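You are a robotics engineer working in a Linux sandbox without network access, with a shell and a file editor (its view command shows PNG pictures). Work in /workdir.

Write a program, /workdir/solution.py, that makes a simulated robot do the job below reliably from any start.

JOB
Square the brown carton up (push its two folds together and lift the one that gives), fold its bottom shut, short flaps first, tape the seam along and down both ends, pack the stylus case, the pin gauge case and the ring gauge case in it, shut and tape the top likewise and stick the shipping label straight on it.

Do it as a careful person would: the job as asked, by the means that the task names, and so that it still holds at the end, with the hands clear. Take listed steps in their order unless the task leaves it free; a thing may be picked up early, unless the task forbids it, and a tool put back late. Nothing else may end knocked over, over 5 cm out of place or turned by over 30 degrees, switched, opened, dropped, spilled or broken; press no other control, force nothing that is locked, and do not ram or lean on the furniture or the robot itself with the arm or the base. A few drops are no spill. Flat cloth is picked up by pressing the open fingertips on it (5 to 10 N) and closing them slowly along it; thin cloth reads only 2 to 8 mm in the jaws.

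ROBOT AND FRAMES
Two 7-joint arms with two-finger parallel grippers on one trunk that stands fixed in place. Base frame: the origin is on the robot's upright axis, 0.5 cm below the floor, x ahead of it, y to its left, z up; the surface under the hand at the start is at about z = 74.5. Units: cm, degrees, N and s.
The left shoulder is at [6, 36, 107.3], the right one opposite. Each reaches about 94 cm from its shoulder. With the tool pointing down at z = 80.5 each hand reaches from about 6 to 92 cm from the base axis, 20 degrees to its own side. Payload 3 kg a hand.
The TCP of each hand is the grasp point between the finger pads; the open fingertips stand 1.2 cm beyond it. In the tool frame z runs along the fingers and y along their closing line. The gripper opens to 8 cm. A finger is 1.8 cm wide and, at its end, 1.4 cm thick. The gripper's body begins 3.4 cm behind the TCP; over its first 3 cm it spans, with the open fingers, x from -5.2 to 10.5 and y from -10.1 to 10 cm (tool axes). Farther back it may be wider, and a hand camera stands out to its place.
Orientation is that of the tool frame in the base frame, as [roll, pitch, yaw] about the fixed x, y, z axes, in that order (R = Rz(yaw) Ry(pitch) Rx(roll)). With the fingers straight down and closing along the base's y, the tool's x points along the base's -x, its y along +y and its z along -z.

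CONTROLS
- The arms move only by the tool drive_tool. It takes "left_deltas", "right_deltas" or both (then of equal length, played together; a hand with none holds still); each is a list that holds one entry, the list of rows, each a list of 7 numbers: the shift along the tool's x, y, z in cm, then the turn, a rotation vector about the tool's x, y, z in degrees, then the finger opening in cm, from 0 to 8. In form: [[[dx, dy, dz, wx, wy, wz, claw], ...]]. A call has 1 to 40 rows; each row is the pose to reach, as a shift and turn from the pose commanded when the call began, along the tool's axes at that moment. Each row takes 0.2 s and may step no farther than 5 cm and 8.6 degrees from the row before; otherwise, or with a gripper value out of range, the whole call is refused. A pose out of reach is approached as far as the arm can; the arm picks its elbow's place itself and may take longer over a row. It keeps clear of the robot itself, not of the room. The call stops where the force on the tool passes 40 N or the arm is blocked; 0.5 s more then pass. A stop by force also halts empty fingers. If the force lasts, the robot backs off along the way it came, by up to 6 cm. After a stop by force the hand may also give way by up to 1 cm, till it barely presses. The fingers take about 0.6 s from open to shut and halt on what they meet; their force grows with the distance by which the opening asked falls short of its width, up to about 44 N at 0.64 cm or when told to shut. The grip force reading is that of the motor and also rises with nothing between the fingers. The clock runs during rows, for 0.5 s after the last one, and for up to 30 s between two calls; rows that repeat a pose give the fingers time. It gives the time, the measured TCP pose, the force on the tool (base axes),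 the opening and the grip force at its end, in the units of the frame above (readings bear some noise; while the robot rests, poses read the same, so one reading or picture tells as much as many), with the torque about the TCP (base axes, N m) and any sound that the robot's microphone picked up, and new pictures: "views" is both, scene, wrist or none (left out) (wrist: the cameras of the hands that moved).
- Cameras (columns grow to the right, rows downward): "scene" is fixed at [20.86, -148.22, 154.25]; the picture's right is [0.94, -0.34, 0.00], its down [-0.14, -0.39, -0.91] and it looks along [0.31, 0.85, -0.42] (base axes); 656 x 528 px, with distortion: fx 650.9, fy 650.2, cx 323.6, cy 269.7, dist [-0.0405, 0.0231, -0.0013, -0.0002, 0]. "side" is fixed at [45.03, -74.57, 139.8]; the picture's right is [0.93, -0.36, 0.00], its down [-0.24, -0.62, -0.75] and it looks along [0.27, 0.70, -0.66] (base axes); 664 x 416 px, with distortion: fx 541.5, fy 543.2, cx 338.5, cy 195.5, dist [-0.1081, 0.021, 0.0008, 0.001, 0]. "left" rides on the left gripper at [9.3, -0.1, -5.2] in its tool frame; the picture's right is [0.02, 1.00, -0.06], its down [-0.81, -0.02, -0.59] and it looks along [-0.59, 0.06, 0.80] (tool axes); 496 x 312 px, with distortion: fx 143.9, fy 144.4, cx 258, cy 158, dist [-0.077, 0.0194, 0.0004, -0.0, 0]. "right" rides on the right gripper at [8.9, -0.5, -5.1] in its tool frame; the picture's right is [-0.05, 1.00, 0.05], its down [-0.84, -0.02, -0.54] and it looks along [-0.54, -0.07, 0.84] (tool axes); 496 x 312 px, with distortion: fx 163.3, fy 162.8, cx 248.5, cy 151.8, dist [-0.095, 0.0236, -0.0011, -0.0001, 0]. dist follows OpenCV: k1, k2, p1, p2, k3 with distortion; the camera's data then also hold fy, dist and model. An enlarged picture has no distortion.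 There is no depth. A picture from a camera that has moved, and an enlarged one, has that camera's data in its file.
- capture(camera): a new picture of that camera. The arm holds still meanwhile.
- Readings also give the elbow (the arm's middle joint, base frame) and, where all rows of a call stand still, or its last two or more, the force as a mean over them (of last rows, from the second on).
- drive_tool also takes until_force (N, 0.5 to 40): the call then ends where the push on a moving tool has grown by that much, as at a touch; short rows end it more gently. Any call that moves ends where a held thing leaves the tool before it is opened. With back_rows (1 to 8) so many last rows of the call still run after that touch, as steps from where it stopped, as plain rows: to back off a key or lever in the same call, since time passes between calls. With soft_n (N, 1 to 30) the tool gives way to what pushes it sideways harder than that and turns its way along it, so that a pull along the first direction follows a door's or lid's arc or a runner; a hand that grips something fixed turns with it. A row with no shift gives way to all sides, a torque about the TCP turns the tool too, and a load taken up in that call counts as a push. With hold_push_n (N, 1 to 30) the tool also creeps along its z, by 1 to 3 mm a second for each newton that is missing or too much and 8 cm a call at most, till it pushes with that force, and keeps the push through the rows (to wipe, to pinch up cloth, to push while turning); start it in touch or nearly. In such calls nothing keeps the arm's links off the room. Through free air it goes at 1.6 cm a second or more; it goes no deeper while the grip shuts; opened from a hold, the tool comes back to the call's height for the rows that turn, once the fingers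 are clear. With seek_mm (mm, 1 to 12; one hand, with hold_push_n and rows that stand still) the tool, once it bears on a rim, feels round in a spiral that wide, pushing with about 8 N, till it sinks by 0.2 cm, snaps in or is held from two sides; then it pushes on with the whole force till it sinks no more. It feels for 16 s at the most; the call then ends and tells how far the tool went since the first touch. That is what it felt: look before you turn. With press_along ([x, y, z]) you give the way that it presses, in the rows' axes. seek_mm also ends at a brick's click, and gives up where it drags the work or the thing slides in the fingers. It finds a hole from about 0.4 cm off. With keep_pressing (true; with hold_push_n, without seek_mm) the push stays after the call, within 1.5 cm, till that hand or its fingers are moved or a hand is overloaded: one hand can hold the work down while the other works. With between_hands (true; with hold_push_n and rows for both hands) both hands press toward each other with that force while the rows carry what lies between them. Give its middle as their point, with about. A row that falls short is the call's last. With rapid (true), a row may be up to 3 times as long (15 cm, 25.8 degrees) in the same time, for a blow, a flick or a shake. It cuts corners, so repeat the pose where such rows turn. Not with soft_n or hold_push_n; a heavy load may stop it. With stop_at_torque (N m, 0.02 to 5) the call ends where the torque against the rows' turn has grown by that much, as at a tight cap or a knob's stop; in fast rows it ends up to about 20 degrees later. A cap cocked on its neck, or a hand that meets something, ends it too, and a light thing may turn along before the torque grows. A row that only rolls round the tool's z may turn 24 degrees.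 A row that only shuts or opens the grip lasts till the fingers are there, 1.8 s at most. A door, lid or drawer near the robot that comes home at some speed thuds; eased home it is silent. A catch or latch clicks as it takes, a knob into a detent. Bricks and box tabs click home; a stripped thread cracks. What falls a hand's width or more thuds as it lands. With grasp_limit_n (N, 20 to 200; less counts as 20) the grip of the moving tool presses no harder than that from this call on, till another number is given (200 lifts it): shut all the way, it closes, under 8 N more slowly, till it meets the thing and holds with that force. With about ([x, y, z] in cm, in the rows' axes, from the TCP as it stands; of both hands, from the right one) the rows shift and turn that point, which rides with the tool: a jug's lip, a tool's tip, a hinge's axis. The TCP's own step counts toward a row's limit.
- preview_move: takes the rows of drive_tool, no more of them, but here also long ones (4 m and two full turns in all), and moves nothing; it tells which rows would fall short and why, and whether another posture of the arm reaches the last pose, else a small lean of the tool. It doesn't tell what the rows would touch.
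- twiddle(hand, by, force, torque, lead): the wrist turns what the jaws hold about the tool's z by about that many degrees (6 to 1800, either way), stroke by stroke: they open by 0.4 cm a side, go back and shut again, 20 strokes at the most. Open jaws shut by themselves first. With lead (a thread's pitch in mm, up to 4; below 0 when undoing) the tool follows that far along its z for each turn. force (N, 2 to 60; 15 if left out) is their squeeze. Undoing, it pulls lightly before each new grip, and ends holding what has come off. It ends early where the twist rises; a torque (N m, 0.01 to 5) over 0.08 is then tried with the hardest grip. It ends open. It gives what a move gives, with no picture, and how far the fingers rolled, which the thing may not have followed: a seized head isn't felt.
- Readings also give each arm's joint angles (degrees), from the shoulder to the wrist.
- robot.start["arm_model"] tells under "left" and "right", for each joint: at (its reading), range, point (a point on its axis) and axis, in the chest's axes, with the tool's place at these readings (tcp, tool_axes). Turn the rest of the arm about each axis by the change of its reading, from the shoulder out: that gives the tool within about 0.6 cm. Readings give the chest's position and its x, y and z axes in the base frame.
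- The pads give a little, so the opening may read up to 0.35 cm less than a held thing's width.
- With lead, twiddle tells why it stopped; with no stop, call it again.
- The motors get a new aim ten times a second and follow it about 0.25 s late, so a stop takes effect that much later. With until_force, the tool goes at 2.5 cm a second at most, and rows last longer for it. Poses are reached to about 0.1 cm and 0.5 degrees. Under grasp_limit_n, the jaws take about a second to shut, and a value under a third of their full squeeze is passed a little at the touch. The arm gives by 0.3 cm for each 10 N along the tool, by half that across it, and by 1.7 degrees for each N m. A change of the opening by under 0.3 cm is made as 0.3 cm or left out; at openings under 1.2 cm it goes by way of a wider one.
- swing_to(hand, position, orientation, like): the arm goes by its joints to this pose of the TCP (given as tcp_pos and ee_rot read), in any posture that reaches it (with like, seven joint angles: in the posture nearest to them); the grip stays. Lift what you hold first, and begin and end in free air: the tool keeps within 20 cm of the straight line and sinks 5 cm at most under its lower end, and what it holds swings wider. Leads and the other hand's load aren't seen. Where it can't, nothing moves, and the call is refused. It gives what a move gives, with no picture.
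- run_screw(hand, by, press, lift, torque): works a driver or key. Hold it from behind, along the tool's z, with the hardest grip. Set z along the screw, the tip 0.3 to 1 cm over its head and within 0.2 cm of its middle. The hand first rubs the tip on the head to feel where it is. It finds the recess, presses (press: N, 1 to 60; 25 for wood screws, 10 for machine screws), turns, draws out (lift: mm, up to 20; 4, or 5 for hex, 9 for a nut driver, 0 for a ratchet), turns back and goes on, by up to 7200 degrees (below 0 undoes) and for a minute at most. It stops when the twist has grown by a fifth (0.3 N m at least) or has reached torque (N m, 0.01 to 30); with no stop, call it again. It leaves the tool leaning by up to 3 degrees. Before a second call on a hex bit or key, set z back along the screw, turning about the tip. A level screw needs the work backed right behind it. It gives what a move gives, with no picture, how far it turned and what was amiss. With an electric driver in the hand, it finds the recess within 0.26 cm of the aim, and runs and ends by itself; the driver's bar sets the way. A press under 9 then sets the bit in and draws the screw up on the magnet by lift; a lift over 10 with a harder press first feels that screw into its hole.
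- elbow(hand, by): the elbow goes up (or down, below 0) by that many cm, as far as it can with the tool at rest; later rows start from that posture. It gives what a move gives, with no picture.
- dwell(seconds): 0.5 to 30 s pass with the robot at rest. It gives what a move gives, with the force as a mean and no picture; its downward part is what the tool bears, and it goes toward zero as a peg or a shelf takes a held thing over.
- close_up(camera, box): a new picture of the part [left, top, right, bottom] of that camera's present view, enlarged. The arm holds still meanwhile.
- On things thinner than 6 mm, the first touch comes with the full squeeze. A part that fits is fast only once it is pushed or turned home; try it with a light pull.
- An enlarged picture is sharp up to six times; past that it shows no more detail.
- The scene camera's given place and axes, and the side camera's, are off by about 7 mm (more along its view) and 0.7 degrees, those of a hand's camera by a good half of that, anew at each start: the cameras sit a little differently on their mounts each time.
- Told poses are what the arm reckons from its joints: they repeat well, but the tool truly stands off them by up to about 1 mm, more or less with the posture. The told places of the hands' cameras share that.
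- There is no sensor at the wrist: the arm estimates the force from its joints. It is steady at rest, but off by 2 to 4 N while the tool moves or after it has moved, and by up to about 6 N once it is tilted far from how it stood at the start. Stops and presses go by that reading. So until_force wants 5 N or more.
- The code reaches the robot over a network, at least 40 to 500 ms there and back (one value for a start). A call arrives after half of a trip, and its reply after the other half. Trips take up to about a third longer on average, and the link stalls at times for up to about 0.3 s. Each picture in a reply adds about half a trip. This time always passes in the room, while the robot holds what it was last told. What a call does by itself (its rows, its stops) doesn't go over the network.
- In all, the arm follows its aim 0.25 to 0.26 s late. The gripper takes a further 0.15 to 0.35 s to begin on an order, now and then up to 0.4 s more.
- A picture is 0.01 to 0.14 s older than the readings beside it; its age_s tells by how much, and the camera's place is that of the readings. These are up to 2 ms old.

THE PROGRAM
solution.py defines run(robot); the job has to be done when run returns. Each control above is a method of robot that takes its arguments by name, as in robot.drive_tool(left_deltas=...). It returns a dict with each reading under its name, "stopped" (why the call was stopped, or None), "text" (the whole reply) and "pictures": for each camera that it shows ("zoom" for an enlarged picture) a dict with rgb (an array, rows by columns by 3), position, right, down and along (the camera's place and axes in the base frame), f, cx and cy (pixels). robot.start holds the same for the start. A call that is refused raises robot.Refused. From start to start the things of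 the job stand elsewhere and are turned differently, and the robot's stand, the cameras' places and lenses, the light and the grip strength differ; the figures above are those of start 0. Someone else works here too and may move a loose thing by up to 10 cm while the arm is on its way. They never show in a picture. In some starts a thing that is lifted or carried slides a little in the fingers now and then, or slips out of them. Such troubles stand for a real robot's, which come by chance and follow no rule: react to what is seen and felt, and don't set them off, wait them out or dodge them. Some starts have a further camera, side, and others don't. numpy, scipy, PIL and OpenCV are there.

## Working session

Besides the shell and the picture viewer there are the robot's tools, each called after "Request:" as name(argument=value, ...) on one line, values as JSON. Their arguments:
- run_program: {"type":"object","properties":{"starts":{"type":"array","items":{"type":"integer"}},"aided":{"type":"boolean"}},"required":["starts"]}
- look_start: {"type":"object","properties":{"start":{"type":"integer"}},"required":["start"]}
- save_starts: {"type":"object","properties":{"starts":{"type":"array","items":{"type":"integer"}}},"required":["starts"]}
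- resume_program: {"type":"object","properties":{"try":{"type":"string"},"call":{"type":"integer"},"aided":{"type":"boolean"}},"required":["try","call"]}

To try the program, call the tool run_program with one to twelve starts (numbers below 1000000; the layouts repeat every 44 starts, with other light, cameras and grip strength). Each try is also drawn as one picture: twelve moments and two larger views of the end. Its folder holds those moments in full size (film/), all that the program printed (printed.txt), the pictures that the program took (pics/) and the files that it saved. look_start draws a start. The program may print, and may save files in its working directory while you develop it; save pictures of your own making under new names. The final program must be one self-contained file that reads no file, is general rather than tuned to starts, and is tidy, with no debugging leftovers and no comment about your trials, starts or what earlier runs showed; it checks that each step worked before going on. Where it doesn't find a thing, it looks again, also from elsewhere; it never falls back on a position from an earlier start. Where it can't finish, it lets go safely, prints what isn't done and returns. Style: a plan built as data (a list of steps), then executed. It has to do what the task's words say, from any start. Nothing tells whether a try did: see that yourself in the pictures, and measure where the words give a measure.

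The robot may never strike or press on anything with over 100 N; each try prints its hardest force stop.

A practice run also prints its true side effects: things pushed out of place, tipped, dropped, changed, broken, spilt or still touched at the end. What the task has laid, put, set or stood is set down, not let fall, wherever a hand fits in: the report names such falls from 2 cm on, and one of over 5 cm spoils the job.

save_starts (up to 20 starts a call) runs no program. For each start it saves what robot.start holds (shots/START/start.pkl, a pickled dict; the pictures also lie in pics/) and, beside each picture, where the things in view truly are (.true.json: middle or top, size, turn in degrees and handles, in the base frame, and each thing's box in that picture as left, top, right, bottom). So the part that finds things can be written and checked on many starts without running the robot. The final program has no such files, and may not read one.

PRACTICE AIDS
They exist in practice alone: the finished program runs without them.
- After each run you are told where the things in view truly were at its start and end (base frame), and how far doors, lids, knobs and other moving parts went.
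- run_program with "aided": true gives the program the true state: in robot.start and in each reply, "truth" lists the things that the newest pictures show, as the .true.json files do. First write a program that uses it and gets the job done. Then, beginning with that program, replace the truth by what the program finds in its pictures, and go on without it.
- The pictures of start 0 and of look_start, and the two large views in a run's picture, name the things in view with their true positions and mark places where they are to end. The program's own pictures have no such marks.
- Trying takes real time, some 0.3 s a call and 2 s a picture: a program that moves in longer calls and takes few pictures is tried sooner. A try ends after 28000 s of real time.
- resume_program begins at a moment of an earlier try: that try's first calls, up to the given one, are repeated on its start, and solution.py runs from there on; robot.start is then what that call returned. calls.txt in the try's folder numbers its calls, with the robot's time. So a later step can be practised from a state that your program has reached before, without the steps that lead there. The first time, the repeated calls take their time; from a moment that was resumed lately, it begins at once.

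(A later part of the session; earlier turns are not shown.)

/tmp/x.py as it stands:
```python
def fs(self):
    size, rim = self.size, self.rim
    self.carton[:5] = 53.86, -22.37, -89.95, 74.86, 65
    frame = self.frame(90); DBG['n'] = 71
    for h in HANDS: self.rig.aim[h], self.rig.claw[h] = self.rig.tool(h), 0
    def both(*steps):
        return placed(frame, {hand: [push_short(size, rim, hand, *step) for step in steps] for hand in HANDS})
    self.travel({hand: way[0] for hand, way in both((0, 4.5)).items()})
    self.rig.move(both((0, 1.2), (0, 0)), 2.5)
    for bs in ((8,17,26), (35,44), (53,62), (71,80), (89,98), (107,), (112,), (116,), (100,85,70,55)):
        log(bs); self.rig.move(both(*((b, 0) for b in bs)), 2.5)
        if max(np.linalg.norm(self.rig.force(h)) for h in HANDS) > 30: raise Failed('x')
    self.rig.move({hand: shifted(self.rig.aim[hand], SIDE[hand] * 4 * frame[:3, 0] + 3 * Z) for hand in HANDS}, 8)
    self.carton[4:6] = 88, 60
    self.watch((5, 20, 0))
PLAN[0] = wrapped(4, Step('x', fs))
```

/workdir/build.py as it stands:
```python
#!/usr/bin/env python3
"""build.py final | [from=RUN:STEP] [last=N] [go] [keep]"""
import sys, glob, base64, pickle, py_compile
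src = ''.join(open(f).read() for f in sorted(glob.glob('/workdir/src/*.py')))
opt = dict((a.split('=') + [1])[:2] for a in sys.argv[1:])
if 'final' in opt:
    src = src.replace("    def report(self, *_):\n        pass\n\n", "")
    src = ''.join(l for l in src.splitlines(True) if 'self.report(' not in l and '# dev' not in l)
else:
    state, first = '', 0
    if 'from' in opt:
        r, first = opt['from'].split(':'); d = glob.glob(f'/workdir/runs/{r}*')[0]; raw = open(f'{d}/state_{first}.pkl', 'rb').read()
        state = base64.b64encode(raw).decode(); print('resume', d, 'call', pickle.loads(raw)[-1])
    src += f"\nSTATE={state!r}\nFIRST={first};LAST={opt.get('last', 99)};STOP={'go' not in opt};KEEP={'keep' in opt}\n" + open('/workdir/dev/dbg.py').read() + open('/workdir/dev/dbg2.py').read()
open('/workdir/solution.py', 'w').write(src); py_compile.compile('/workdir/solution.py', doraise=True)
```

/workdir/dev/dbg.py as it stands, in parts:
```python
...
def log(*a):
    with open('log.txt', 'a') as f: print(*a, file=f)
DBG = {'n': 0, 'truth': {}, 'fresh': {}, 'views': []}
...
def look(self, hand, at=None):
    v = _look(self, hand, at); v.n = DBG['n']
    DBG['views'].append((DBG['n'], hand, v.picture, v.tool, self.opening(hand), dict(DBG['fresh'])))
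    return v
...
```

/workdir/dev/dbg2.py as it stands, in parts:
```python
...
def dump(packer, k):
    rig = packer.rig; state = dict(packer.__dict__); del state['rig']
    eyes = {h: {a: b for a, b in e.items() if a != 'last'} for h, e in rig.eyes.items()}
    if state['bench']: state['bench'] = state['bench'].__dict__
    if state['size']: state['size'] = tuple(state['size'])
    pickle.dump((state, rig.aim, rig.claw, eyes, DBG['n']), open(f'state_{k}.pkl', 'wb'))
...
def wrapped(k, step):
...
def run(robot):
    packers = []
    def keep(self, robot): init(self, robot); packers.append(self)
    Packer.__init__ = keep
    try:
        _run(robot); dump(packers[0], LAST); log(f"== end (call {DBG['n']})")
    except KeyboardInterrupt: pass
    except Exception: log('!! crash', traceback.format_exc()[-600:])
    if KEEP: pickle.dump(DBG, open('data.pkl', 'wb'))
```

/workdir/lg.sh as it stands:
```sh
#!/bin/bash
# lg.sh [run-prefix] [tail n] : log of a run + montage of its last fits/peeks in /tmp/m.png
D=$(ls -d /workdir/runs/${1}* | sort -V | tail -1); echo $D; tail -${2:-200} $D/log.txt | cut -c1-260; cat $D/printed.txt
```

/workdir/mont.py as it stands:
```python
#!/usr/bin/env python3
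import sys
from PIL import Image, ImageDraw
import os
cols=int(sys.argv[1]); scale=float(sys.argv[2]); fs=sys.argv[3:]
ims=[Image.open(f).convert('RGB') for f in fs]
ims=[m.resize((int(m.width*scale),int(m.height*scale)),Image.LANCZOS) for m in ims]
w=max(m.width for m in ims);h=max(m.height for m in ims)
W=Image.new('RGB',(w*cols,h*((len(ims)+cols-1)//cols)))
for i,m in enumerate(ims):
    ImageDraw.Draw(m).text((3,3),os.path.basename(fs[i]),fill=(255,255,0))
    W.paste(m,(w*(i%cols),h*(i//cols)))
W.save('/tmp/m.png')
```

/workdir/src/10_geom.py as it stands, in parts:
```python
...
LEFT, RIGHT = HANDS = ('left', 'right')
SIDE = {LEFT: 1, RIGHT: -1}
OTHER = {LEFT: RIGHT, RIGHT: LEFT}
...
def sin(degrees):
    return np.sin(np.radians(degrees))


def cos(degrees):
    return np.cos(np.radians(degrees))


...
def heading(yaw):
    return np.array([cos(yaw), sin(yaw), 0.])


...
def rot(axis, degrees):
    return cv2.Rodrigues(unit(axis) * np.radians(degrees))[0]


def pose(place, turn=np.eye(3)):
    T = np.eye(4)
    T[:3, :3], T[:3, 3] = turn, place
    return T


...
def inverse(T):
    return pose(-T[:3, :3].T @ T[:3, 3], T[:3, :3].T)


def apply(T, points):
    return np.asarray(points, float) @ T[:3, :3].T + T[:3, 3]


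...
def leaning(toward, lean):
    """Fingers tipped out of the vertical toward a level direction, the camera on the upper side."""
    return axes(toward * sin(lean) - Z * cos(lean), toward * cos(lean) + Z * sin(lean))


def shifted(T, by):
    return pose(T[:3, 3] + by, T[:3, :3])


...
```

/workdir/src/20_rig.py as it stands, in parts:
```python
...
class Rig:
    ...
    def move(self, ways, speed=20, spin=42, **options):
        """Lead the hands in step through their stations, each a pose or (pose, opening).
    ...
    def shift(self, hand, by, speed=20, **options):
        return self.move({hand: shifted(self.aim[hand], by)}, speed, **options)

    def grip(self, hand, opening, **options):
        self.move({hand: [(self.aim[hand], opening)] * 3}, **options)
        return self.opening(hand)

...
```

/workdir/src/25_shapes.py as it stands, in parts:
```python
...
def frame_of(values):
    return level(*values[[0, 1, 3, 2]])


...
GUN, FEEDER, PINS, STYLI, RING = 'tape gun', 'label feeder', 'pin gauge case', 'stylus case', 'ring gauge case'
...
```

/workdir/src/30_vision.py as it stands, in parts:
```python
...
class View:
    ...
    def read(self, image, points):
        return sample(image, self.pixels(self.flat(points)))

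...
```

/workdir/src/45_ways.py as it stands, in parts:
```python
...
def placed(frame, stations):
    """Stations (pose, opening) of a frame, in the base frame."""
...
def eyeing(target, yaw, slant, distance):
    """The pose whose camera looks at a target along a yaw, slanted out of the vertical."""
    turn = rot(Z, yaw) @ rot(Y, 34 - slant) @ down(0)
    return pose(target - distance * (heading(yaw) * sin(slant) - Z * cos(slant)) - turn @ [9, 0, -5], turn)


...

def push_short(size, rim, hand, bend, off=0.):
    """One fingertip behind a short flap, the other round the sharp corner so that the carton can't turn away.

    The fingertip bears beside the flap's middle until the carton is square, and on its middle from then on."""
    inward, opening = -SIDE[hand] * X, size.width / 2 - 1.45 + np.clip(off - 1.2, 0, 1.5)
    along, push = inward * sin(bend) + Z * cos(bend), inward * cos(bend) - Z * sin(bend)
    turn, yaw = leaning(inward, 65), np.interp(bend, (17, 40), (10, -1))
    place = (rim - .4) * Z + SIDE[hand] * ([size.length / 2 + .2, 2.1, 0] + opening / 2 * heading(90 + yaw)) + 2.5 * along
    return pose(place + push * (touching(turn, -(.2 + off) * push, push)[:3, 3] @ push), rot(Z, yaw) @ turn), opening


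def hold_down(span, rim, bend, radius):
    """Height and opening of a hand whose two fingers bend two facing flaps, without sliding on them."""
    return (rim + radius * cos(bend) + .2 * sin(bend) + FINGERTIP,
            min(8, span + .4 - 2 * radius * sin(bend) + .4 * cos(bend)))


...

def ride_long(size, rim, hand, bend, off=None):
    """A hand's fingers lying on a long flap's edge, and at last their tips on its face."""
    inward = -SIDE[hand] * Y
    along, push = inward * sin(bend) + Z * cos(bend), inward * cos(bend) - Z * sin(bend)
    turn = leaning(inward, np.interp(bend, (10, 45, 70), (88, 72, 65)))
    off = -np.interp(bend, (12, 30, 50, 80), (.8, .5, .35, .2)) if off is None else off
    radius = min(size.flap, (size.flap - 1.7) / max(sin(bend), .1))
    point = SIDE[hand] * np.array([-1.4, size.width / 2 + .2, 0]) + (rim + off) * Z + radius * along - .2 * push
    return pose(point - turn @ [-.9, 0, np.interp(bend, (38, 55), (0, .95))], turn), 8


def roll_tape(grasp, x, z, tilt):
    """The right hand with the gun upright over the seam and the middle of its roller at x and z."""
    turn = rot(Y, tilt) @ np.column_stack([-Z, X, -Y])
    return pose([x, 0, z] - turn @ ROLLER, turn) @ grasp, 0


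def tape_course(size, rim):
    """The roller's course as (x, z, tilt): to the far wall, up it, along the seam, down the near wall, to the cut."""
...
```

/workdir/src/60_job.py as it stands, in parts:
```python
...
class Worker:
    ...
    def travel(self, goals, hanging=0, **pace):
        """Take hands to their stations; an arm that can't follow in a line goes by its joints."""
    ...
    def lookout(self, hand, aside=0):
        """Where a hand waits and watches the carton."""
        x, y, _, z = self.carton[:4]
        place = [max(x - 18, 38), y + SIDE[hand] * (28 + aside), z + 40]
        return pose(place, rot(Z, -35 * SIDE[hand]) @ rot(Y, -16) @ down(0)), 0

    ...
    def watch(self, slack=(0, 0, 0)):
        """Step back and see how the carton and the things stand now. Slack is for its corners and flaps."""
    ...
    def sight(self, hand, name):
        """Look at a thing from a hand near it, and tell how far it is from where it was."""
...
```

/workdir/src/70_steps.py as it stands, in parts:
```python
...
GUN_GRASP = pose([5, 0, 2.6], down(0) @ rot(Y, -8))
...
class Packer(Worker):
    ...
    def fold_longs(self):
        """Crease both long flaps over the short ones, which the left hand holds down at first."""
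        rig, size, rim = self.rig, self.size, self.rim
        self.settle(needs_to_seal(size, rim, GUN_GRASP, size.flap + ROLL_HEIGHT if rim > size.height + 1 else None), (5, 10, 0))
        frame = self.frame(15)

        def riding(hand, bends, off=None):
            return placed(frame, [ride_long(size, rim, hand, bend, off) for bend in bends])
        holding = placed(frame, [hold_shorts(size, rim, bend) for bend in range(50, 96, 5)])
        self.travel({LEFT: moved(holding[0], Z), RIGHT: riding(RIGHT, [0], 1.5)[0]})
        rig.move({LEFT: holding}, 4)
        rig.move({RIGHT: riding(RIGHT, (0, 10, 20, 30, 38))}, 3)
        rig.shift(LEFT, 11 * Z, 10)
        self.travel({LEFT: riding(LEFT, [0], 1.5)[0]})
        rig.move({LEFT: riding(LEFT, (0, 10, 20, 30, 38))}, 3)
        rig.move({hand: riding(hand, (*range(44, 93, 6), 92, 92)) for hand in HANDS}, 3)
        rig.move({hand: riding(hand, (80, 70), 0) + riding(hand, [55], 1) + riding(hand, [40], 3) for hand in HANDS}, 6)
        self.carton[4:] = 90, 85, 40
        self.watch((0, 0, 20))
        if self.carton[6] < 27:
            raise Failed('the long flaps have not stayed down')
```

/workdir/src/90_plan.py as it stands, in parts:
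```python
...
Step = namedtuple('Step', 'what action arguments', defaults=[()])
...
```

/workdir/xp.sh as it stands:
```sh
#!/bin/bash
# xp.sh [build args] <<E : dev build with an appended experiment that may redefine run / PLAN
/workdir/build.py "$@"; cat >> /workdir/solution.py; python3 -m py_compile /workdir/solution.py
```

```bash
cd /workdir && ./lg.sh 063 60 | cut -c1-200
```

```text
/workdir/runs/063_start2
== 4 x (call 62)
#72 t=157.5 l:[48.2 -7 94.3] e=0.10 F=[-1 2 0] g=7.2 r:[ 59.5 -37.8 94.2] e=0.05 F=[ 2 2 -0] g=7.2 lw=65 rw=65 
#73 t=160.3 l:[ 49 -11.1 94.2] e=0.22 F=[-3 8 1] g=5.8 r:[ 58.8 -33.7 94.3] e=0.22 F=[ 3 -2 -2] g=5.8 lb=6 lw=69 rb=5 rw=69 
(8, 17, 26)
#74 t=161.8 l:[ 49.1 -12.2 94.8] e=0.40 F=[-1 9 2] g=5.7 r:[ 58.8 -32.6 94.7] e=0.40 F=[ 2 -4 3] g=5.8 lb=22 lw=83 rb=23 rw=83 
(35, 44)
#75 t=163.0 l:[ 49.2 -12.4 94.7] e=0.66 F=[-1 15 2] g=5.8 r:[ 58.8 -32.5 94.7] e=0.73 F=[ 3 -11 0] g=5.8 lb=30 lw=90 rb=27 rw=90 
(53, 62)
#76 t=164.2 l:[ 49.4 -12.8 94.6] e=1.18 F=[-2 23 7] g=5.8 r:[ 58.9 -32.1 94.6] e=1.19 F=[ 2 -20 4] g=5.8 lb=41 lw=94 rb=35 rw=94 
(71, 80)
#77 t=165.6 l:[ 49.5 -13.1 94.4] e=1.74 F=[-6 33 17] g=5.8 r:[ 59.1 -31.9 94.5] e=1.92 F=[ 4 -29 13] g=5.9 lb=48 lw=95 rb=44 rw=94 
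!! Failed('x') ['fs:1574']
```

```bash
cd /workdir && python3 - <<'E'
s=open('src/45_ways.py').read()
a=s.index('def push_short'); b=s.index('def hold_down')
s=s[:a]+'''def push_short(size, rim, hand, bend, off=0.):
    """One fingertip rolls on a short flap, the other stands round the sharp corner so that the carton can't turn away.

    The fingertip bears beside the flap's middle until the carton is square, and nearer to it from then on."""
    inward, opening = -SIDE[hand] * X, size.width / 2 - 1.5 + np.clip(off - 1.2, 0, 1.5)
    along, push = inward * sin(bend) + Z * cos(bend), inward * cos(bend) - Z * sin(bend)
    turn, yaw = leaning(inward, 68), np.interp(bend, (17, 40), (10, -1))
    hinge = (rim - .4) * Z + SIDE[hand] * ([size.length / 2 + .2, 2.2, 0] + opening / 2 * heading(90 + yaw))
    edge = hinge + 3.2 * along - (.4 + off + 1.4 * sin(max(22 - bend, 0))) * push
    return pose(edge - turn @ [-.7, 0, 1], rot(Z, yaw) @ turn), opening


'''+s[b:]
open('src/45_ways.py','w').write(s)
E
./xp.sh from=057:4 < /tmp/x.py
```

```text
resume /workdir/runs/057_start2 call 62
```

Request:
resume_program(try="060_start2", call=71, aided=true)

```text
start 2: the program ran to its end; ended at 233 s after 34 calls; force stops 1, the hardest at 44 N; side effects: parcel back bottom is still touched; parcel front bottom is still touched; picture: runs/064_start2/film.png
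truly, at the start (base frame, cm): brown carton middle [64.6, -13.0, 75.0], turned -87.0 degrees; stylus case middle [64.8, 15.0, 76.2], turned -15.0 degrees; brown carton inside top [60.2, -13.2, 82.4], turned -87.0 degrees; pin gauge case middle [62.2, 3.1, 76.4], turned -134.0 degrees; ring gauge case middle [76.2, 5.6, 76.5], turned -95.0 degrees; shipping label middle [86.7, 12.5, 82.4], turned -100.0 degrees; brown carton back bottom flap middle [56.6, -27.9, 75.9], turned to 0.0 degrees (shut 90.0, open 0.0); brown carton right bottom flap middle [57.2, -30.5, 75.3], turned to -0.0 degrees (shut 90.0, open 0.0); brown carton back wall middle [65.3, -27.4, 75.9], turned to 178.0 degrees (shut 90.0, open 0.0); brown carton right wall middle [65.5, -30.1, 75.3], turned to 2.0 degrees (shut 90.0, open 0.0); brown carton front bottom flap middle [55.9, -13.5, 75.0], turned to 0.0 degrees (shut 90.0, open 0.0); brown carton left bottom flap middle [56.1, -10.8, 75.7], turned to 0.0 degrees (shut 90.0, open 0.0); brown carton back top flap middle [74.0, -27.0, 75.9], turned to 0.0 degrees (shut 90.0, open 0.0); brown carton right top flap middle [73.8, -29.6, 75.3], turned to -0.0 degrees (shut 90.0, open 0.0); brown carton left wall middle [64.5, -10.4, 75.7], turned to 2.0 degrees (shut 90.0, open 0.0); brown carton front top flap middle [73.3, -12.6, 75.0], turned to 0.0 degrees (shut 90.0, open 0.0)
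truly, at the end (base frame, cm): brown carton middle [52.3, -15.3, 87.2], turned -158.0 degrees; stylus case middle [64.8, 15.0, 76.2], turned -15.0 degrees; brown carton inside top [55.1, -22.2, 91.6], turned -158.0 degrees; pin gauge case middle [62.2, 3.1, 76.4], turned -134.0 degrees; ring gauge case middle [76.2, 5.6, 76.5], turned -95.0 degrees; shipping label middle [86.7, 12.5, 82.4], turned -100.0 degrees; brown carton back bottom flap middle [56.5, -26.0, 93.8], turned to 64.8 degrees (shut 90.0, open 0.0); brown carton front bottom flap middle [53.4, -18.0, 94.5], turned to 51.7 degrees (shut 90.0, open 0.0); brown carton right bottom flap middle [49.2, -24.6, 92.0], turned to 88.2 degrees (shut 90.0, open 0.0); brown carton left bottom flap middle [60.9, -19.8, 92.0], turned to 87.8 degrees (shut 90.0, open 0.0); brown carton back wall middle [57.8, -29.1, 87.2], turned to 90.5 degrees (shut 90.0, open 0.0); brown carton right wall middle [45.8, -26.0, 87.2], turned to 89.5 degrees (shut 90.0, open 0.0); brown carton left wall middle [64.4, -18.5, 87.2], turned to 89.5 degrees (shut 90.0, open 0.0); brown carton back top flap middle [57.7, -29.0, 78.5], turned to 2.4 degrees (shut 90.0, open 0.0); brown carton front top flap middle [52.3, -15.3, 78.5], turned to -0.3 degrees (shut 90.0, open 0.0); brown carton left top flap middle [64.4, -18.5, 78.9], turned to 0.0 degrees (shut 90.0, open 0.0)
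truly, parts that move: brown carton back bottom flap turns from 90 (shut) to 0 (open) degrees: 0 at the start, -0.2 to 65 on the way, 64.8 at the end; brown carton right bottom flap turns from 90 (shut) to 0 (open) degrees: -0 at the start, -0.3 to 109.4 on the way, 88.2 at the end; brown carton back wall turns from 90 (shut) to 0 (open) degrees: 178 at the start, 90.5 to 178 on the way, 90.5 at the end; brown carton right wall turns from 90 (shut) to 0 (open) degrees: 2 at the start, 2 to 89.5 on the way, 89.5 at the end; brown carton front bottom flap turns from 90 (shut) to 0 (open) degrees: 0 at the start, -0.4 to 52 on the way, 51.7 at the end; brown carton left bottom flap turns from 90 (shut) to 0 (open) degrees: 0 at the start, 0 to 108.8 on the way, 87.8 at the end; brown carton back top flap turns from 90 (shut) to 0 (open) degrees: 0 at the start, 0 to 2.7 on the way, 2.4 at the end; brown carton right top flap turns from 90 (shut) to 0 (open) degrees: -0 at the start, -0 to -0 on the way, -0 at the end
```

```bash
cd /workdir && ./lg.sh 064 60 | cut -c1-190
```

```text
/workdir/runs/064_start2
== 4 x (call 62)
#72 t=157.5 l:[48.2 -7 96 ] e=0.13 F=[-1 2 0] g=7.2 r:[ 59.5 -37.8 95.9] e=0.08 F=[ 2 2 -1] g=7.2 lw=65 rw=65 
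#73 t=160.3 l:[ 48.9 -11.3 96 ] e=0.08 F=[-3 5 0] g=5.7 r:[ 58.9 -33.5 96 ] e=0.11 F=[ 2 -1 -1] g=5.8 lb=5 lw=70 rb=5 rw=70 
(8, 17, 26)
#74 t=162.1 l:[ 48.9 -12.8 96 ] e=0.30 F=[-2 8 3] g=5.7 r:[ 58.9 -32 95.9] e=0.35 F=[ 2 -3 3] g=5.8 lb=23 lw=85 rb=22 rw=85 
(35, 44)
#75 t=163.2 l:[ 49 -13.3 95.6] e=0.46 F=[-1 9 4] g=5.7 r:[ 58.9 -31.6 95.6] e=0.52 F=[ 2 -5 3] g=5.8 lb=39 lw=87 rb=38 rw=87 
(53, 62)
#76 t=164.8 l:[ 49 -14 94.9] e=0.44 F=[-1 8 3] g=5.7 r:[ 58.9 -30.9 94.9] e=0.53 F=[ 3 -4 6] g=5.8 lb=57 lw=88 rb=57 rw=88 
(71, 80)
#77 t=166.3 l:[ 48.9 -14.8 94.1] e=0.41 F=[-2 3 5] g=5.7 r:[ 58.9 -30 94 ] e=0.26 F=[3 0 6] g=5.7 lb=76 lw=88 rb=78 rw=88 
(89, 98)
#78 t=167.9 l:[ 48.9 -15.1 93.1] e=0.43 F=[-2 1 5] g=5.7 r:[ 58.9 -29.8 93 ] e=0.26 F=[1 2 5] g=5.7 lb=93 lw=88 rb=95 rw=88 
(107,)
#79 t=169.1 l:[ 48.8 -15 92.6] e=0.44 F=[-2 1 5] g=5.7 r:[ 58.9 -29.8 92.5] e=0.32 F=[3 3 6] g=5.7 lb=100 lw=88 rb=102 rw=88 
(112,)
#80 t=170.0 l:[ 48.8 -15 92.2] e=0.36 F=[-2 1 5] g=5.7 r:[ 58.9 -29.8 92.2] e=0.28 F=[3 3 6] g=5.7 lb=106 lw=88 rb=107 rw=88 
(116,)
#81 t=171.0 l:[ 48.9 -15 92.1] e=0.43 F=[-2 0 6] g=5.7 r:[ 58.9 -29.8 92 ] e=0.36 F=[2 5 9] g=5.7 lb=109 lw=88 rb=109 rw=88 
(100, 85, 70, 55)
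#82 t=173.4 l:[ 49 -14.1 95 ] e=0.16 F=[-2 0 0] g=5.7 r:[ 58.8 -30.7 94.9] e=0.08 F=[2 3 1] g=5.7 lb=58 lw=88 rb=61 rw=88 
#83 t=174.9 l:[ 48.9 -10.1 98 ] e=0.10 F=[-2 1 0] g=5.7 r:[ 58.8 -34.7 98 ] e=0.09 F=[ 2 2 -0] g=5.7 lb=58 lw=88 rb=61 rw=88 
#84 t=180.1 l:[ 38 5.6 114.9] e=0.04 F=[-1 -0 -0] g=0.0 r:[ 38 -50.4 114.9] e=0.09 F=[-1 2 -0] g=0.0 lb=58 lw=88 rb=61 rw=88 
   carton 0.88 53.95 -22.53 91.35 74.86 87.72 57.46 0.00 | true [53.9, -22.1, 91.6] -89.0 lb=58 lw=88 rb=61 rw=88
== 5 fold the long bottom flaps (call 86)
   spot 2.83 54.00 -22.00 24.00 
#87 t=184.9 r:[ 46.6 -22.7 102.3] e=0.03 F=[-1 2 0] g=4.0 l:[ 38 15.5 114.9] e=0.03 F=[-1 1 -1] g=0.0 lb=58 lw=88 rb=61 rw=88 
#88 t=186.5 r:[ 46.6 -22.7 98.4] e=0.10 F=[-0 3 -0] g=4.0 lb=58 lw=88 rb=61 rw=88 
#89 t=188.3 r:[ 46.5 -22.7 98.4] e=0.12 F=[-1 3 0] g=0.3 lb=58 lw=88 rb=61 rw=88 
#90 t=195.8 r:[ 51 -15.3 98.4] e=0.13 F=[-2 2 1] g=0.3 lb=58 lw=87 rb=61 rw=87 
#91 t=197.6 r:[ 51 -15.3 98.4] e=0.12 F=[-1 2 0] g=4.0 lb=58 lw=87 rb=60 rw=87 
#92 t=198.8 r:[ 51 -15.3 103.4] e=0.08 F=[0 2 0] g=4.0 lb=58 lw=87 rb=60 rw=87 
#93 t=202.5 l:[ 38 5.9 114.8] e=0.06 F=[-2 1 -1] g=0.0 r:[ 37.9 -50 114.8] e=0.07 F=[0 2 0] g=0.0 lb=58 lw=87 rb=60 rw=87 
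   carton 0.93 53.95 -22.16 24.35 74.86 86.71 58.85 0.00 | true [54.3, -21.8, 91.6] -156.0 lb=58 lw=87 rb=60 rw=87
   spot 0.91 53.95 -22.16 24.35 
#96 t=209.3 l:[ 52.8 -19.4 98.6] e=0.14 F=[-1 1 1] g=8.0 r:[ 58.3 -28.5 102 ] e=0.10 F=[4 2 2] g=8.0 lb=58 lw=87 rb=60 rw=87 
#97 t=212.7 l:[ 52.9 -19.5 92.8] e=0.34 F=[0 1 4] g=6.1 lb=94 lw=87 rb=94 rw=87 
#98 t=216.5 r:[ 56.4 -24 98.8] e=0.37 F=[ 3 3 10] g=8.0 bb=39 lb=94 lw=87 rb=95 rw=87 
#99 t=218.5 l:[ 52.8 -19.4 103.6] e=0.15 F=[ 0 0 -2] g=6.1 bb=40 lb=83 lw=87 rb=88 rw=87 
#100 t=223.7 l:[ 50.1 -16.2 107.1] e=0.15 F=[-2 2 -0] g=8.0 bb=41 bt=2 lb=83 lw=87 rb=88 rw=87 
#101 t=225.6 l:[ 49.6 -15.9 102 ] e=0.16 F=[-1 1 0] g=8.0 bb=41 bt=2 lb=83 lw=87 rb=88 rw=87 
#102 t=229.5 l:[ 51.5 -20.4 99 ] e=0.56 F=[-7 -0 8] g=7.9 bb=41 bt=3 fb=36 lb=86 lw=90 rb=86 rw=90 
#103 t=232.2 l:[ 52.2 -22.1 97.6] e=4.63 F=[0 0 6] g=8.0 r:[ 55.8 -22.2 96.2] e=3.33 F=[1 6 5] g=8.0 bb=65 bt=2 fb=52 lb=88 lw=90 rb=88 rw=90 stopped in row 10 (left hand): the force on the 
!! Failed('stopped in row 10 (left hand): the force on the tool passed its limit at 44 N (the readings are from after the stop); the commanded pose is now the measured one') ['fold_longs:144
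```

```bash
cd /workdir && python3 - <<'E'
s=open('src/45_ways.py').read()
a=s.index('def ride_long'); b=s.index('def roll_tape')
s=s[:a]+'''def ride_long(size, rim, hand, bend, off=None):
    """A hand's fingers lying on a long flap's edge. They bear down on it, which keeps the carton from tipping."""
    inward = -SIDE[hand] * Y
    along, push = inward * sin(bend) + Z * cos(bend), inward * cos(bend) - Z * sin(bend)
    turn = leaning(inward, np.interp(bend, (10, 45, 70, 90), (86, 72, 62, 46)))
    off = -np.interp(bend, (12, 30, 50, 80), (.8, .5, .3, .2)) if off is None else off
    point = -(size.width / 2 + .2) * inward + (rim + off) * Z + size.flap * along - .2 * push
    return pose(point - turn @ [-.9, 0, .2], turn), 8


'''+s[b:]
open('src/45_ways.py','w').write(s)
s=open('src/70_steps.py').read()
a=s.index('        self.travel({LEFT: riding(LEFT, [0], 1.5)[0]})'); b=s.index('        self.carton[4:] = 90, 85, 40')
s=s[:a]+'''        self.travel({LEFT: self.lookout(LEFT)})
        for hand, first in ((RIGHT, 40), (LEFT, 0)):
            if not first:
                self.travel({hand: riding(hand, [0], 1.5)[0], OTHER[hand]: self.lookout(OTHER[hand])})
            rig.move({hand: riding(hand, (*range(first, 91, 10), 90, 90))}, 3, 20)
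            rig.move({hand: riding(hand, (80, 70, 60), 0) + riding(hand, [50], .5) + riding(hand, [35], 2)}, 6)
'''+s[b:]
s=s.replace("self.carton[4:] = 90, 85, 40\n        self.watch((0, 0, 20))","self.carton[4:] = 88, 85, 40\n        self.watch((3, 0, 20))")
open('src/70_steps.py','w').write(s)
E
./build.py from=064:5
```

```text
resume /workdir/runs/064_start2 call 86
```

Request:
resume_program(try="064_start2", call=86, aided=true)

```text
start 2: the program ran to its end; ended at 251 s after 22 calls; force stops 0; side effects: none; picture: runs/065_start2/film.png
truly, at the start (base frame, cm): brown carton middle [64.6, -13.0, 75.0], turned -87.0 degrees; stylus case middle [64.8, 15.0, 76.2], turned -15.0 degrees; brown carton inside top [60.2, -13.2, 82.4], turned -87.0 degrees; pin gauge case middle [62.2, 3.1, 76.4], turned -134.0 degrees; ring gauge case middle [76.2, 5.6, 76.5], turned -95.0 degrees; shipping label middle [86.7, 12.5, 82.4], turned -100.0 degrees; brown carton back bottom flap middle [56.6, -27.9, 75.9], turned to 0.0 degrees (shut 90.0, open 0.0); brown carton right bottom flap middle [57.2, -30.5, 75.3], turned to -0.0 degrees (shut 90.0, open 0.0); brown carton back wall middle [65.3, -27.4, 75.9], turned to 178.0 degrees (shut 90.0, open 0.0); brown carton right wall middle [65.5, -30.1, 75.3], turned to 2.0 degrees (shut 90.0, open 0.0); brown carton front bottom flap middle [55.9, -13.5, 75.0], turned to 0.0 degrees (shut 90.0, open 0.0); brown carton left bottom flap middle [56.1, -10.8, 75.7], turned to 0.0 degrees (shut 90.0, open 0.0); brown carton back top flap middle [74.0, -27.0, 75.9], turned to 0.0 degrees (shut 90.0, open 0.0); brown carton right top flap middle [73.8, -29.6, 75.3], turned to -0.0 degrees (shut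 90.0, open 0.0); brown carton left wall middle [64.5, -10.4, 75.7], turned to 2.0 degrees (shut 90.0, open 0.0); brown carton front top flap middle [73.3, -12.6, 75.0], turned to 0.0 degrees (shut 90.0, open 0.0)
truly, at the end (base frame, cm): brown carton middle [52.5, -14.3, 87.2], turned -157.0 degrees; stylus case middle [64.8, 15.0, 76.2], turned -15.0 degrees; brown carton inside top [55.4, -21.1, 91.6], turned -157.0 degrees; pin gauge case middle [62.2, 3.1, 76.4], turned -134.0 degrees; ring gauge case middle [76.2, 5.6, 76.5], turned -95.0 degrees; shipping label middle [86.7, 12.5, 82.4], turned -100.0 degrees; brown carton front bottom flap middle [53.5, -16.7, 94.9], turned to 44.6 degrees (shut 90.0, open 0.0); brown carton back bottom flap middle [57.2, -26.0, 95.2], turned to 37.5 degrees (shut 90.0, open 0.0); brown carton right bottom flap middle [49.5, -23.8, 92.1], turned to 86.7 degrees (shut 90.0, open 0.0); brown carton right wall middle [46.1, -25.2, 87.2], turned to 89.0 degrees (shut 90.0, open 0.0); brown carton back wall middle [58.1, -28.0, 87.2], turned to 91.0 degrees (shut 90.0, open 0.0); brown carton left bottom flap middle [61.1, -18.6, 92.0], turned to 87.2 degrees (shut 90.0, open 0.0); brown carton front top flap middle [52.5, -14.4, 78.5], turned to 1.5 degrees (shut 90.0, open 0.0); brown carton right top flap middle [46.1, -25.2, 78.9], turned to -0.0 degrees (shut 90.0, open 0.0); brown carton left wall middle [64.5, -17.2, 87.2], turned to 89.0 degrees (shut 90.0, open 0.0)
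truly, parts that move: brown carton back bottom flap turns from 90 (shut) to 0 (open) degrees: 0 at the start, -0.1 to 89.5 on the way, 37.5 at the end; brown carton right bottom flap turns from 90 (shut) to 0 (open) degrees: -0 at the start, -0.3 to 109.4 on the way, 86.7 at the end; brown carton back wall turns from 90 (shut) to 0 (open) degrees: 178 at the start, 90.8 to 178 on the way, 91 at the end; brown carton right wall turns from 90 (shut) to 0 (open) degrees: 2 at the start, 2 to 89.2 on the way, 89 at the end; brown carton front bottom flap turns from 90 (shut) to 0 (open) degrees: 0 at the start, -0.2 to 88.4 on the way, 44.6 at the end; brown carton left bottom flap turns from 90 (shut) to 0 (open) degrees: 0 at the start, 0 to 108.8 on the way, 87.2 at the end; brown carton back top flap turns from 90 (shut) to 0 (open) degrees: 0 at the start, 0 to 1.5 on the way, 0 at the end; brown carton right top flap turns from 90 (shut) to 0 (open) degrees: -0 at the start, -0 to -0 on the way, -0 at the end
```

```bash
cd /workdir && ./lg.sh 065 15 | cut -c1-190; cat dev/t1.py
```

```text
/workdir/runs/065_start2
   carton 0.94 53.97 -22.05 24.05 74.86 86.80 58.98 0.00 | true [54.3, -21.7, 91.6] -156.0 lb=58 lw=87 rb=61 rw=87
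   spot 0.89 53.97 -22.05 24.05 
#96 t=208.7 l:[ 52.8 -19.3 98.6] e=0.14 F=[ 0 -0 0] g=8.0 r:[ 57 -29.1 101.9] e=0.10 F=[2 3 1] g=8.0 lb=58 lw=87 rb=61 rw=87 
#97 t=212.2 l:[ 52.9 -19.4 92.8] e=0.32 F=[-1 0 5] g=6.1 lb=94 lw=87 rb=95 rw=87 
#98 t=215.9 r:[ 55.1 -24.6 98.8] e=0.31 F=[ 0 5 10] g=8.0 bb=40 lb=93 lw=87 rb=95 rw=87 
#99 t=217.9 l:[ 52.9 -19.3 103.6] e=0.16 F=[-0 0 0] g=6.1 bb=40 lb=83 lw=87 rb=88 rw=87 
#100 t=221.1 l:[ 38 6 114.8] e=0.05 F=[-0 0 -0] g=0.0 bb=40 lb=83 lw=87 rb=88 rw=87 
#101 t=225.4 r:[ 53.8 -21.6 93.2] e=0.30 F=[1 3 8] g=8.0 bb=90 lb=93 lw=87 rb=94 rw=87 
#102 t=228.4 r:[ 55.2 -25.1 101.2] e=0.07 F=[ 3 3 -1] g=8.0 bb=43 lb=84 lw=87 rb=88 rw=87 
#103 t=234.3 l:[ 50.9 -15 102.1] e=0.18 F=[-2 2 1] g=8.0 r:[ 37.9 -50 114.9] e=0.11 F=[-0 2 -0] g=0.0 bb=43 lb=84 lw=87 rb=88 rw=87 
#104 t=241.7 l:[ 54.3 -22.5 93.4] e=0.52 F=[-2 2 8] g=8.0 bb=38 fb=88 lb=91 lw=89 rb=92 rw=89 
#105 t=244.7 l:[ 52.7 -19 101.3] e=0.12 F=[-2 0 -0] g=8.0 bb=38 fb=45 lb=87 lw=89 rb=87 rw=89 
#106 t=250.3 l:[ 38 5.9 114.8] e=0.02 F=[-1 1 0] g=0.0 bb=38 fb=45 lb=87 lw=89 rb=87 rw=89 
   carton 0.78 55.23 -21.38 23.73 74.86 88.64 85.00 37.56 | true [55.4, -21.1, 91.6] -157.0 bb=38 fb=45 lb=87 lw=89 rb=87 rw=89
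== end (call 108)
def run(robot):
    g = Rig(robot)
    pic = g.snap('scene')
    def see(x=56, r=16): g.zoom_at('scene', pic, [x, -16, 92], r); g.angles()
    O = np.array([55.5, -15.7, 92.2]); W = 14.8
    G0 = pose([73.7, -58.1, 77.75], rot(Z, 34.8))
    T = G0 @ pose([5, 0, -.3], axes(-Z, -X))
    def H(a, r=5.2):
        return pose(O - 7 * hd(2) + (r * cd(a) + .2 * sd(a) + 1.2) * Z, down(2)), min(8, 2 * (W / 2 - r * sd(a) + .2 * cd(a)))
    g.go('left', [shifted(g.aim['left'], 8*Z), shifted(H(40)[0], 8 * Z)], claw=8)
    g.go('right', [shifted(T, 8 * Z), T], claw=5); g.grip('right', 0); g.go('right', shifted(T, 15 * Z), v=2)
    GT = pose([5, 0, -.3], axes(-Z, -X) @ rot(Y, -17))
    def P(x, z, phi):
        R = rot(Z, 2) @ rot(Y, phi) @ np.column_stack([-Z, X, -Y])
        return pose(O + x * hd(2) + z * Z - R @ [23.4, -3.6, 0], R) @ GT
    g.go('right', [shifted(T, [-15, 0, 32]), shifted(P(13, 10, 5), [-8, -25, 0]), P(13, 10, 5)]); log(g.q('right'))
    g.go('left', shifted(H(40)[0], Z))
    g.play({'left': [H(a) for a in range(40, 91, 5)]}); g.angles()
    g.go('left', shifted(H(90)[0], -.6 * Z), v=.3); see()
    for n, t in g.fresh.items():
        if 'carton' in n and 'top' not in n or 'gun' in n: log(n, t)
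    g.go('right', P(13, -5, 5), v=2); see()
```

```bash
cd /workdir && cp runs/065_start2/state_99.pkl runs/065_start2/state_6.pkl; python3 - <<'E'
s=open('dev/dbg2.py').read() 
s2=open('dev/dbg.py').read()
for f in ('dev/dbg.py','dev/dbg2.py'):
    s=open(f).read()
    s=s.replace("dump(packers[0], LAST)","dump(packers[0], DBG.get('step', 98) + 1)")
    open(f,'w').write(s)
E
./xp.sh from=065:6 keep <<'E'
def x(self):
    rig, size, rim = self.rig, self.size, self.rim
    goal = frame_of(self.bench.things[GUN]) @ GUN_GRASP
    self.travel({RIGHT: (shifted(goal, 14 * Z), 8)})
    log(self.sight(RIGHT, GUN))
    goal = frame_of(self.bench.things[GUN]) @ GUN_GRASP
    rig.move({RIGHT: [(shifted(goal, 5 * Z), 6), goal]}, 8)
    rig.grip(RIGHT, 0); rig.look(RIGHT)
    rig.shift(RIGHT, 15 * Z, 8); rig.look(RIGHT)
    frame = self.frame(15)
    st = placed(frame, roll_tape(GUN_GRASP, *tape_course(size, rim)['start'][0]))
    self.travel({RIGHT: st}, hanging=21, speed=15, spin=30); rig.look(RIGHT); rig.look(LEFT)
    log(DBG['fresh'].get('tape gun') or DBG['fresh'].get('red tape gun'))
    target = apply(st[0] @ inverse(GUN_GRASP), [15, 0, 3])
    for yaw, slant, d in ((10, 50, 26), (-30, 50, 26)):
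        self.travel({LEFT: (eyeing(target, yaw, slant, d), 8)}); rig.look(LEFT)
PLAN = [wrapped(6, Step('x', x))]
E
```

```text
resume /workdir/runs/065_start2 call 108
```

Request:
resume_program(try="065_start2", call=108, aided=true)

```text
start 2: the program ran to its end; ended at 269 s after 12 calls; force stops 0; side effects: parcel gun is still touched; picture: runs/066_start2/film.png
truly, at the start (base frame, cm): brown carton middle [64.6, -13.0, 75.0], turned -87.0 degrees; stylus case middle [64.8, 15.0, 76.2], turned -15.0 degrees; brown carton inside top [60.2, -13.2, 82.4], turned -87.0 degrees; pin gauge case middle [62.2, 3.1, 76.4], turned -134.0 degrees; ring gauge case middle [76.2, 5.6, 76.5], turned -95.0 degrees; shipping label middle [86.7, 12.5, 82.4], turned -100.0 degrees; brown carton back bottom flap middle [56.6, -27.9, 75.9], turned to 0.0 degrees (shut 90.0, open 0.0); brown carton right bottom flap middle [57.2, -30.5, 75.3], turned to -0.0 degrees (shut 90.0, open 0.0); brown carton back wall middle [65.3, -27.4, 75.9], turned to 178.0 degrees (shut 90.0, open 0.0); brown carton right wall middle [65.5, -30.1, 75.3], turned to 2.0 degrees (shut 90.0, open 0.0); brown carton front bottom flap middle [55.9, -13.5, 75.0], turned to 0.0 degrees (shut 90.0, open 0.0); brown carton left bottom flap middle [56.1, -10.8, 75.7], turned to 0.0 degrees (shut 90.0, open 0.0); brown carton back top flap middle [74.0, -27.0, 75.9], turned to 0.0 degrees (shut 90.0, open 0.0); brown carton right top flap middle [73.8, -29.6, 75.3], turned to -0.0 degrees (shut 90.0, open 0.0); brown carton left wall middle [64.5, -10.4, 75.7], turned to 2.0 degrees (shut 90.0, open 0.0); brown carton front top flap middle [73.3, -12.6, 75.0], turned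 to 0.0 degrees (shut 90.0, open 0.0)
truly, at the end (base frame, cm): brown carton middle [52.5, -14.3, 87.2], turned -157.0 degrees; stylus case middle [64.8, 15.0, 76.2], turned -15.0 degrees; brown carton inside top [55.4, -21.1, 91.6], turned -157.0 degrees; pin gauge case middle [62.2, 3.1, 76.4], turned -134.0 degrees; ring gauge case middle [76.2, 5.6, 76.5], turned -95.0 degrees; shipping label middle [86.7, 12.5, 82.4], turned -100.0 degrees; red tape gun middle [80.4, -51.2, 120.5], turned 36.0 degrees; brown carton front bottom flap middle [53.5, -16.7, 94.9], turned to 44.6 degrees (shut 90.0, open 0.0); brown carton right bottom flap middle [49.5, -23.8, 92.1], turned to 86.7 degrees (shut 90.0, open 0.0); brown carton left bottom flap middle [61.1, -18.6, 92.0], turned to 87.2 degrees (shut 90.0, open 0.0); brown carton back bottom flap middle [57.2, -26.0, 95.2], turned to 37.5 degrees (shut 90.0, open 0.0); brown carton right wall middle [46.1, -25.2, 87.2], turned to 89.0 degrees (shut 90.0, open 0.0); brown carton front top flap middle [52.5, -14.4, 78.5], turned to 1.5 degrees (shut 90.0, open 0.0); brown carton left wall middle [64.5, -17.2, 87.2], turned to 89.0 degrees (shut 90.0, open 0.0)
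truly, parts that move: brown carton back bottom flap turns from 90 (shut) to 0 (open) degrees: 0 at the start, 0 to 89.5 on the way, 37.5 at the end; brown carton right bottom flap turns from 90 (shut) to 0 (open) degrees: -0 at the start, -0 to 95.1 on the way, 86.7 at the end; brown carton back wall turns from 90 (shut) to 0 (open) degrees: 178 at the start, 90.8 to 178 on the way, 91 at the end; brown carton right wall turns from 90 (shut) to 0 (open) degrees: 2 at the start, 2 to 89.2 on the way, 89 at the end; brown carton front bottom flap turns from 90 (shut) to 0 (open) degrees: 0 at the start, -0.2 to 88.4 on the way, 44.6 at the end; brown carton left bottom flap turns from 90 (shut) to 0 (open) degrees: 0 at the start, 0 to 93.5 on the way, 87.2 at the end; brown carton back top flap turns from 90 (shut) to 0 (open) degrees: 0 at the start, 0 to 1.5 on the way, 0 at the end; brown carton right top flap turns from 90 (shut) to 0 (open) degrees: -0 at the start, -0 to -0 on the way, -0 at the end
```

```bash
cd /workdir && ./lg.sh 066 25 | cut -c1-230; ./mont.py 3 1 $(ls runs/066*/fit*.jpg | tail -1) $(ls runs/066*/pics/*.png | tail -6)
```

```text
/workdir/runs/066_start2
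== 6 x (call 108)
#109 t=255.2 r:[ 78.2 -55.1 91.4] e=0.06 F=[0 2 0] g=8.0 q=[ 128 -56 -128 78 -40 60 -33] bb=38 fb=45 lb=87 lw=89 rb=87 
   tape gun 0.84 74.09 -57.90 35.74 74.86 0.99 | true [80.4, -51.1, 77.7] 36.0 
   tape gun 0.90 74.15 -57.92 36.00 74.86 0.99 | true [80.4, -51.1, 77.7] 36.0 
0.11820557822909955
#112 t=259.0 r:[ 78.1 -55 77.5] e=0.10 F=[0 2 1] g=6.0 q=[ 132 -68 -135 76 -46 50 -32] bb=38 fb=45 lb=87 lw=89 rb=87 
#113 t=260.9 r:[ 78.1 -55 77.5] e=0.12 F=[-0 2 -0] g=2.2 q=[ 132 -68 -135 76 -46 50 -32] bb=38 fb=45 lb=87 lw=89 rb=87 
#115 t=264.1 r:[ 78.1 -55.1 92.4] e=0.14 F=[-0 2 -4] g=2.2 q=[ 128 -56 -127 78 -40 61 -33] bb=38 fb=45 lb=87 lw=89 rb=87 rw=89 
#117 t=267.4 r:[ 78 -55.1 120.2] e=42.25 F=[-0 2 -3] g=2.2 q=[ 146 -53 -124 31 -38 101 -42] bb=38 fb=45 lb=87 lw=89 rb=87 rw=89 right hand out of reach, approached as far as the arm can: row 10 (row 10: the arm is stretched; short
!! Failed('swing_to was refused: it found no way there; nothing moved') ['x:1576', 'travel:1020', 'swing:220', 'call:1486']
```

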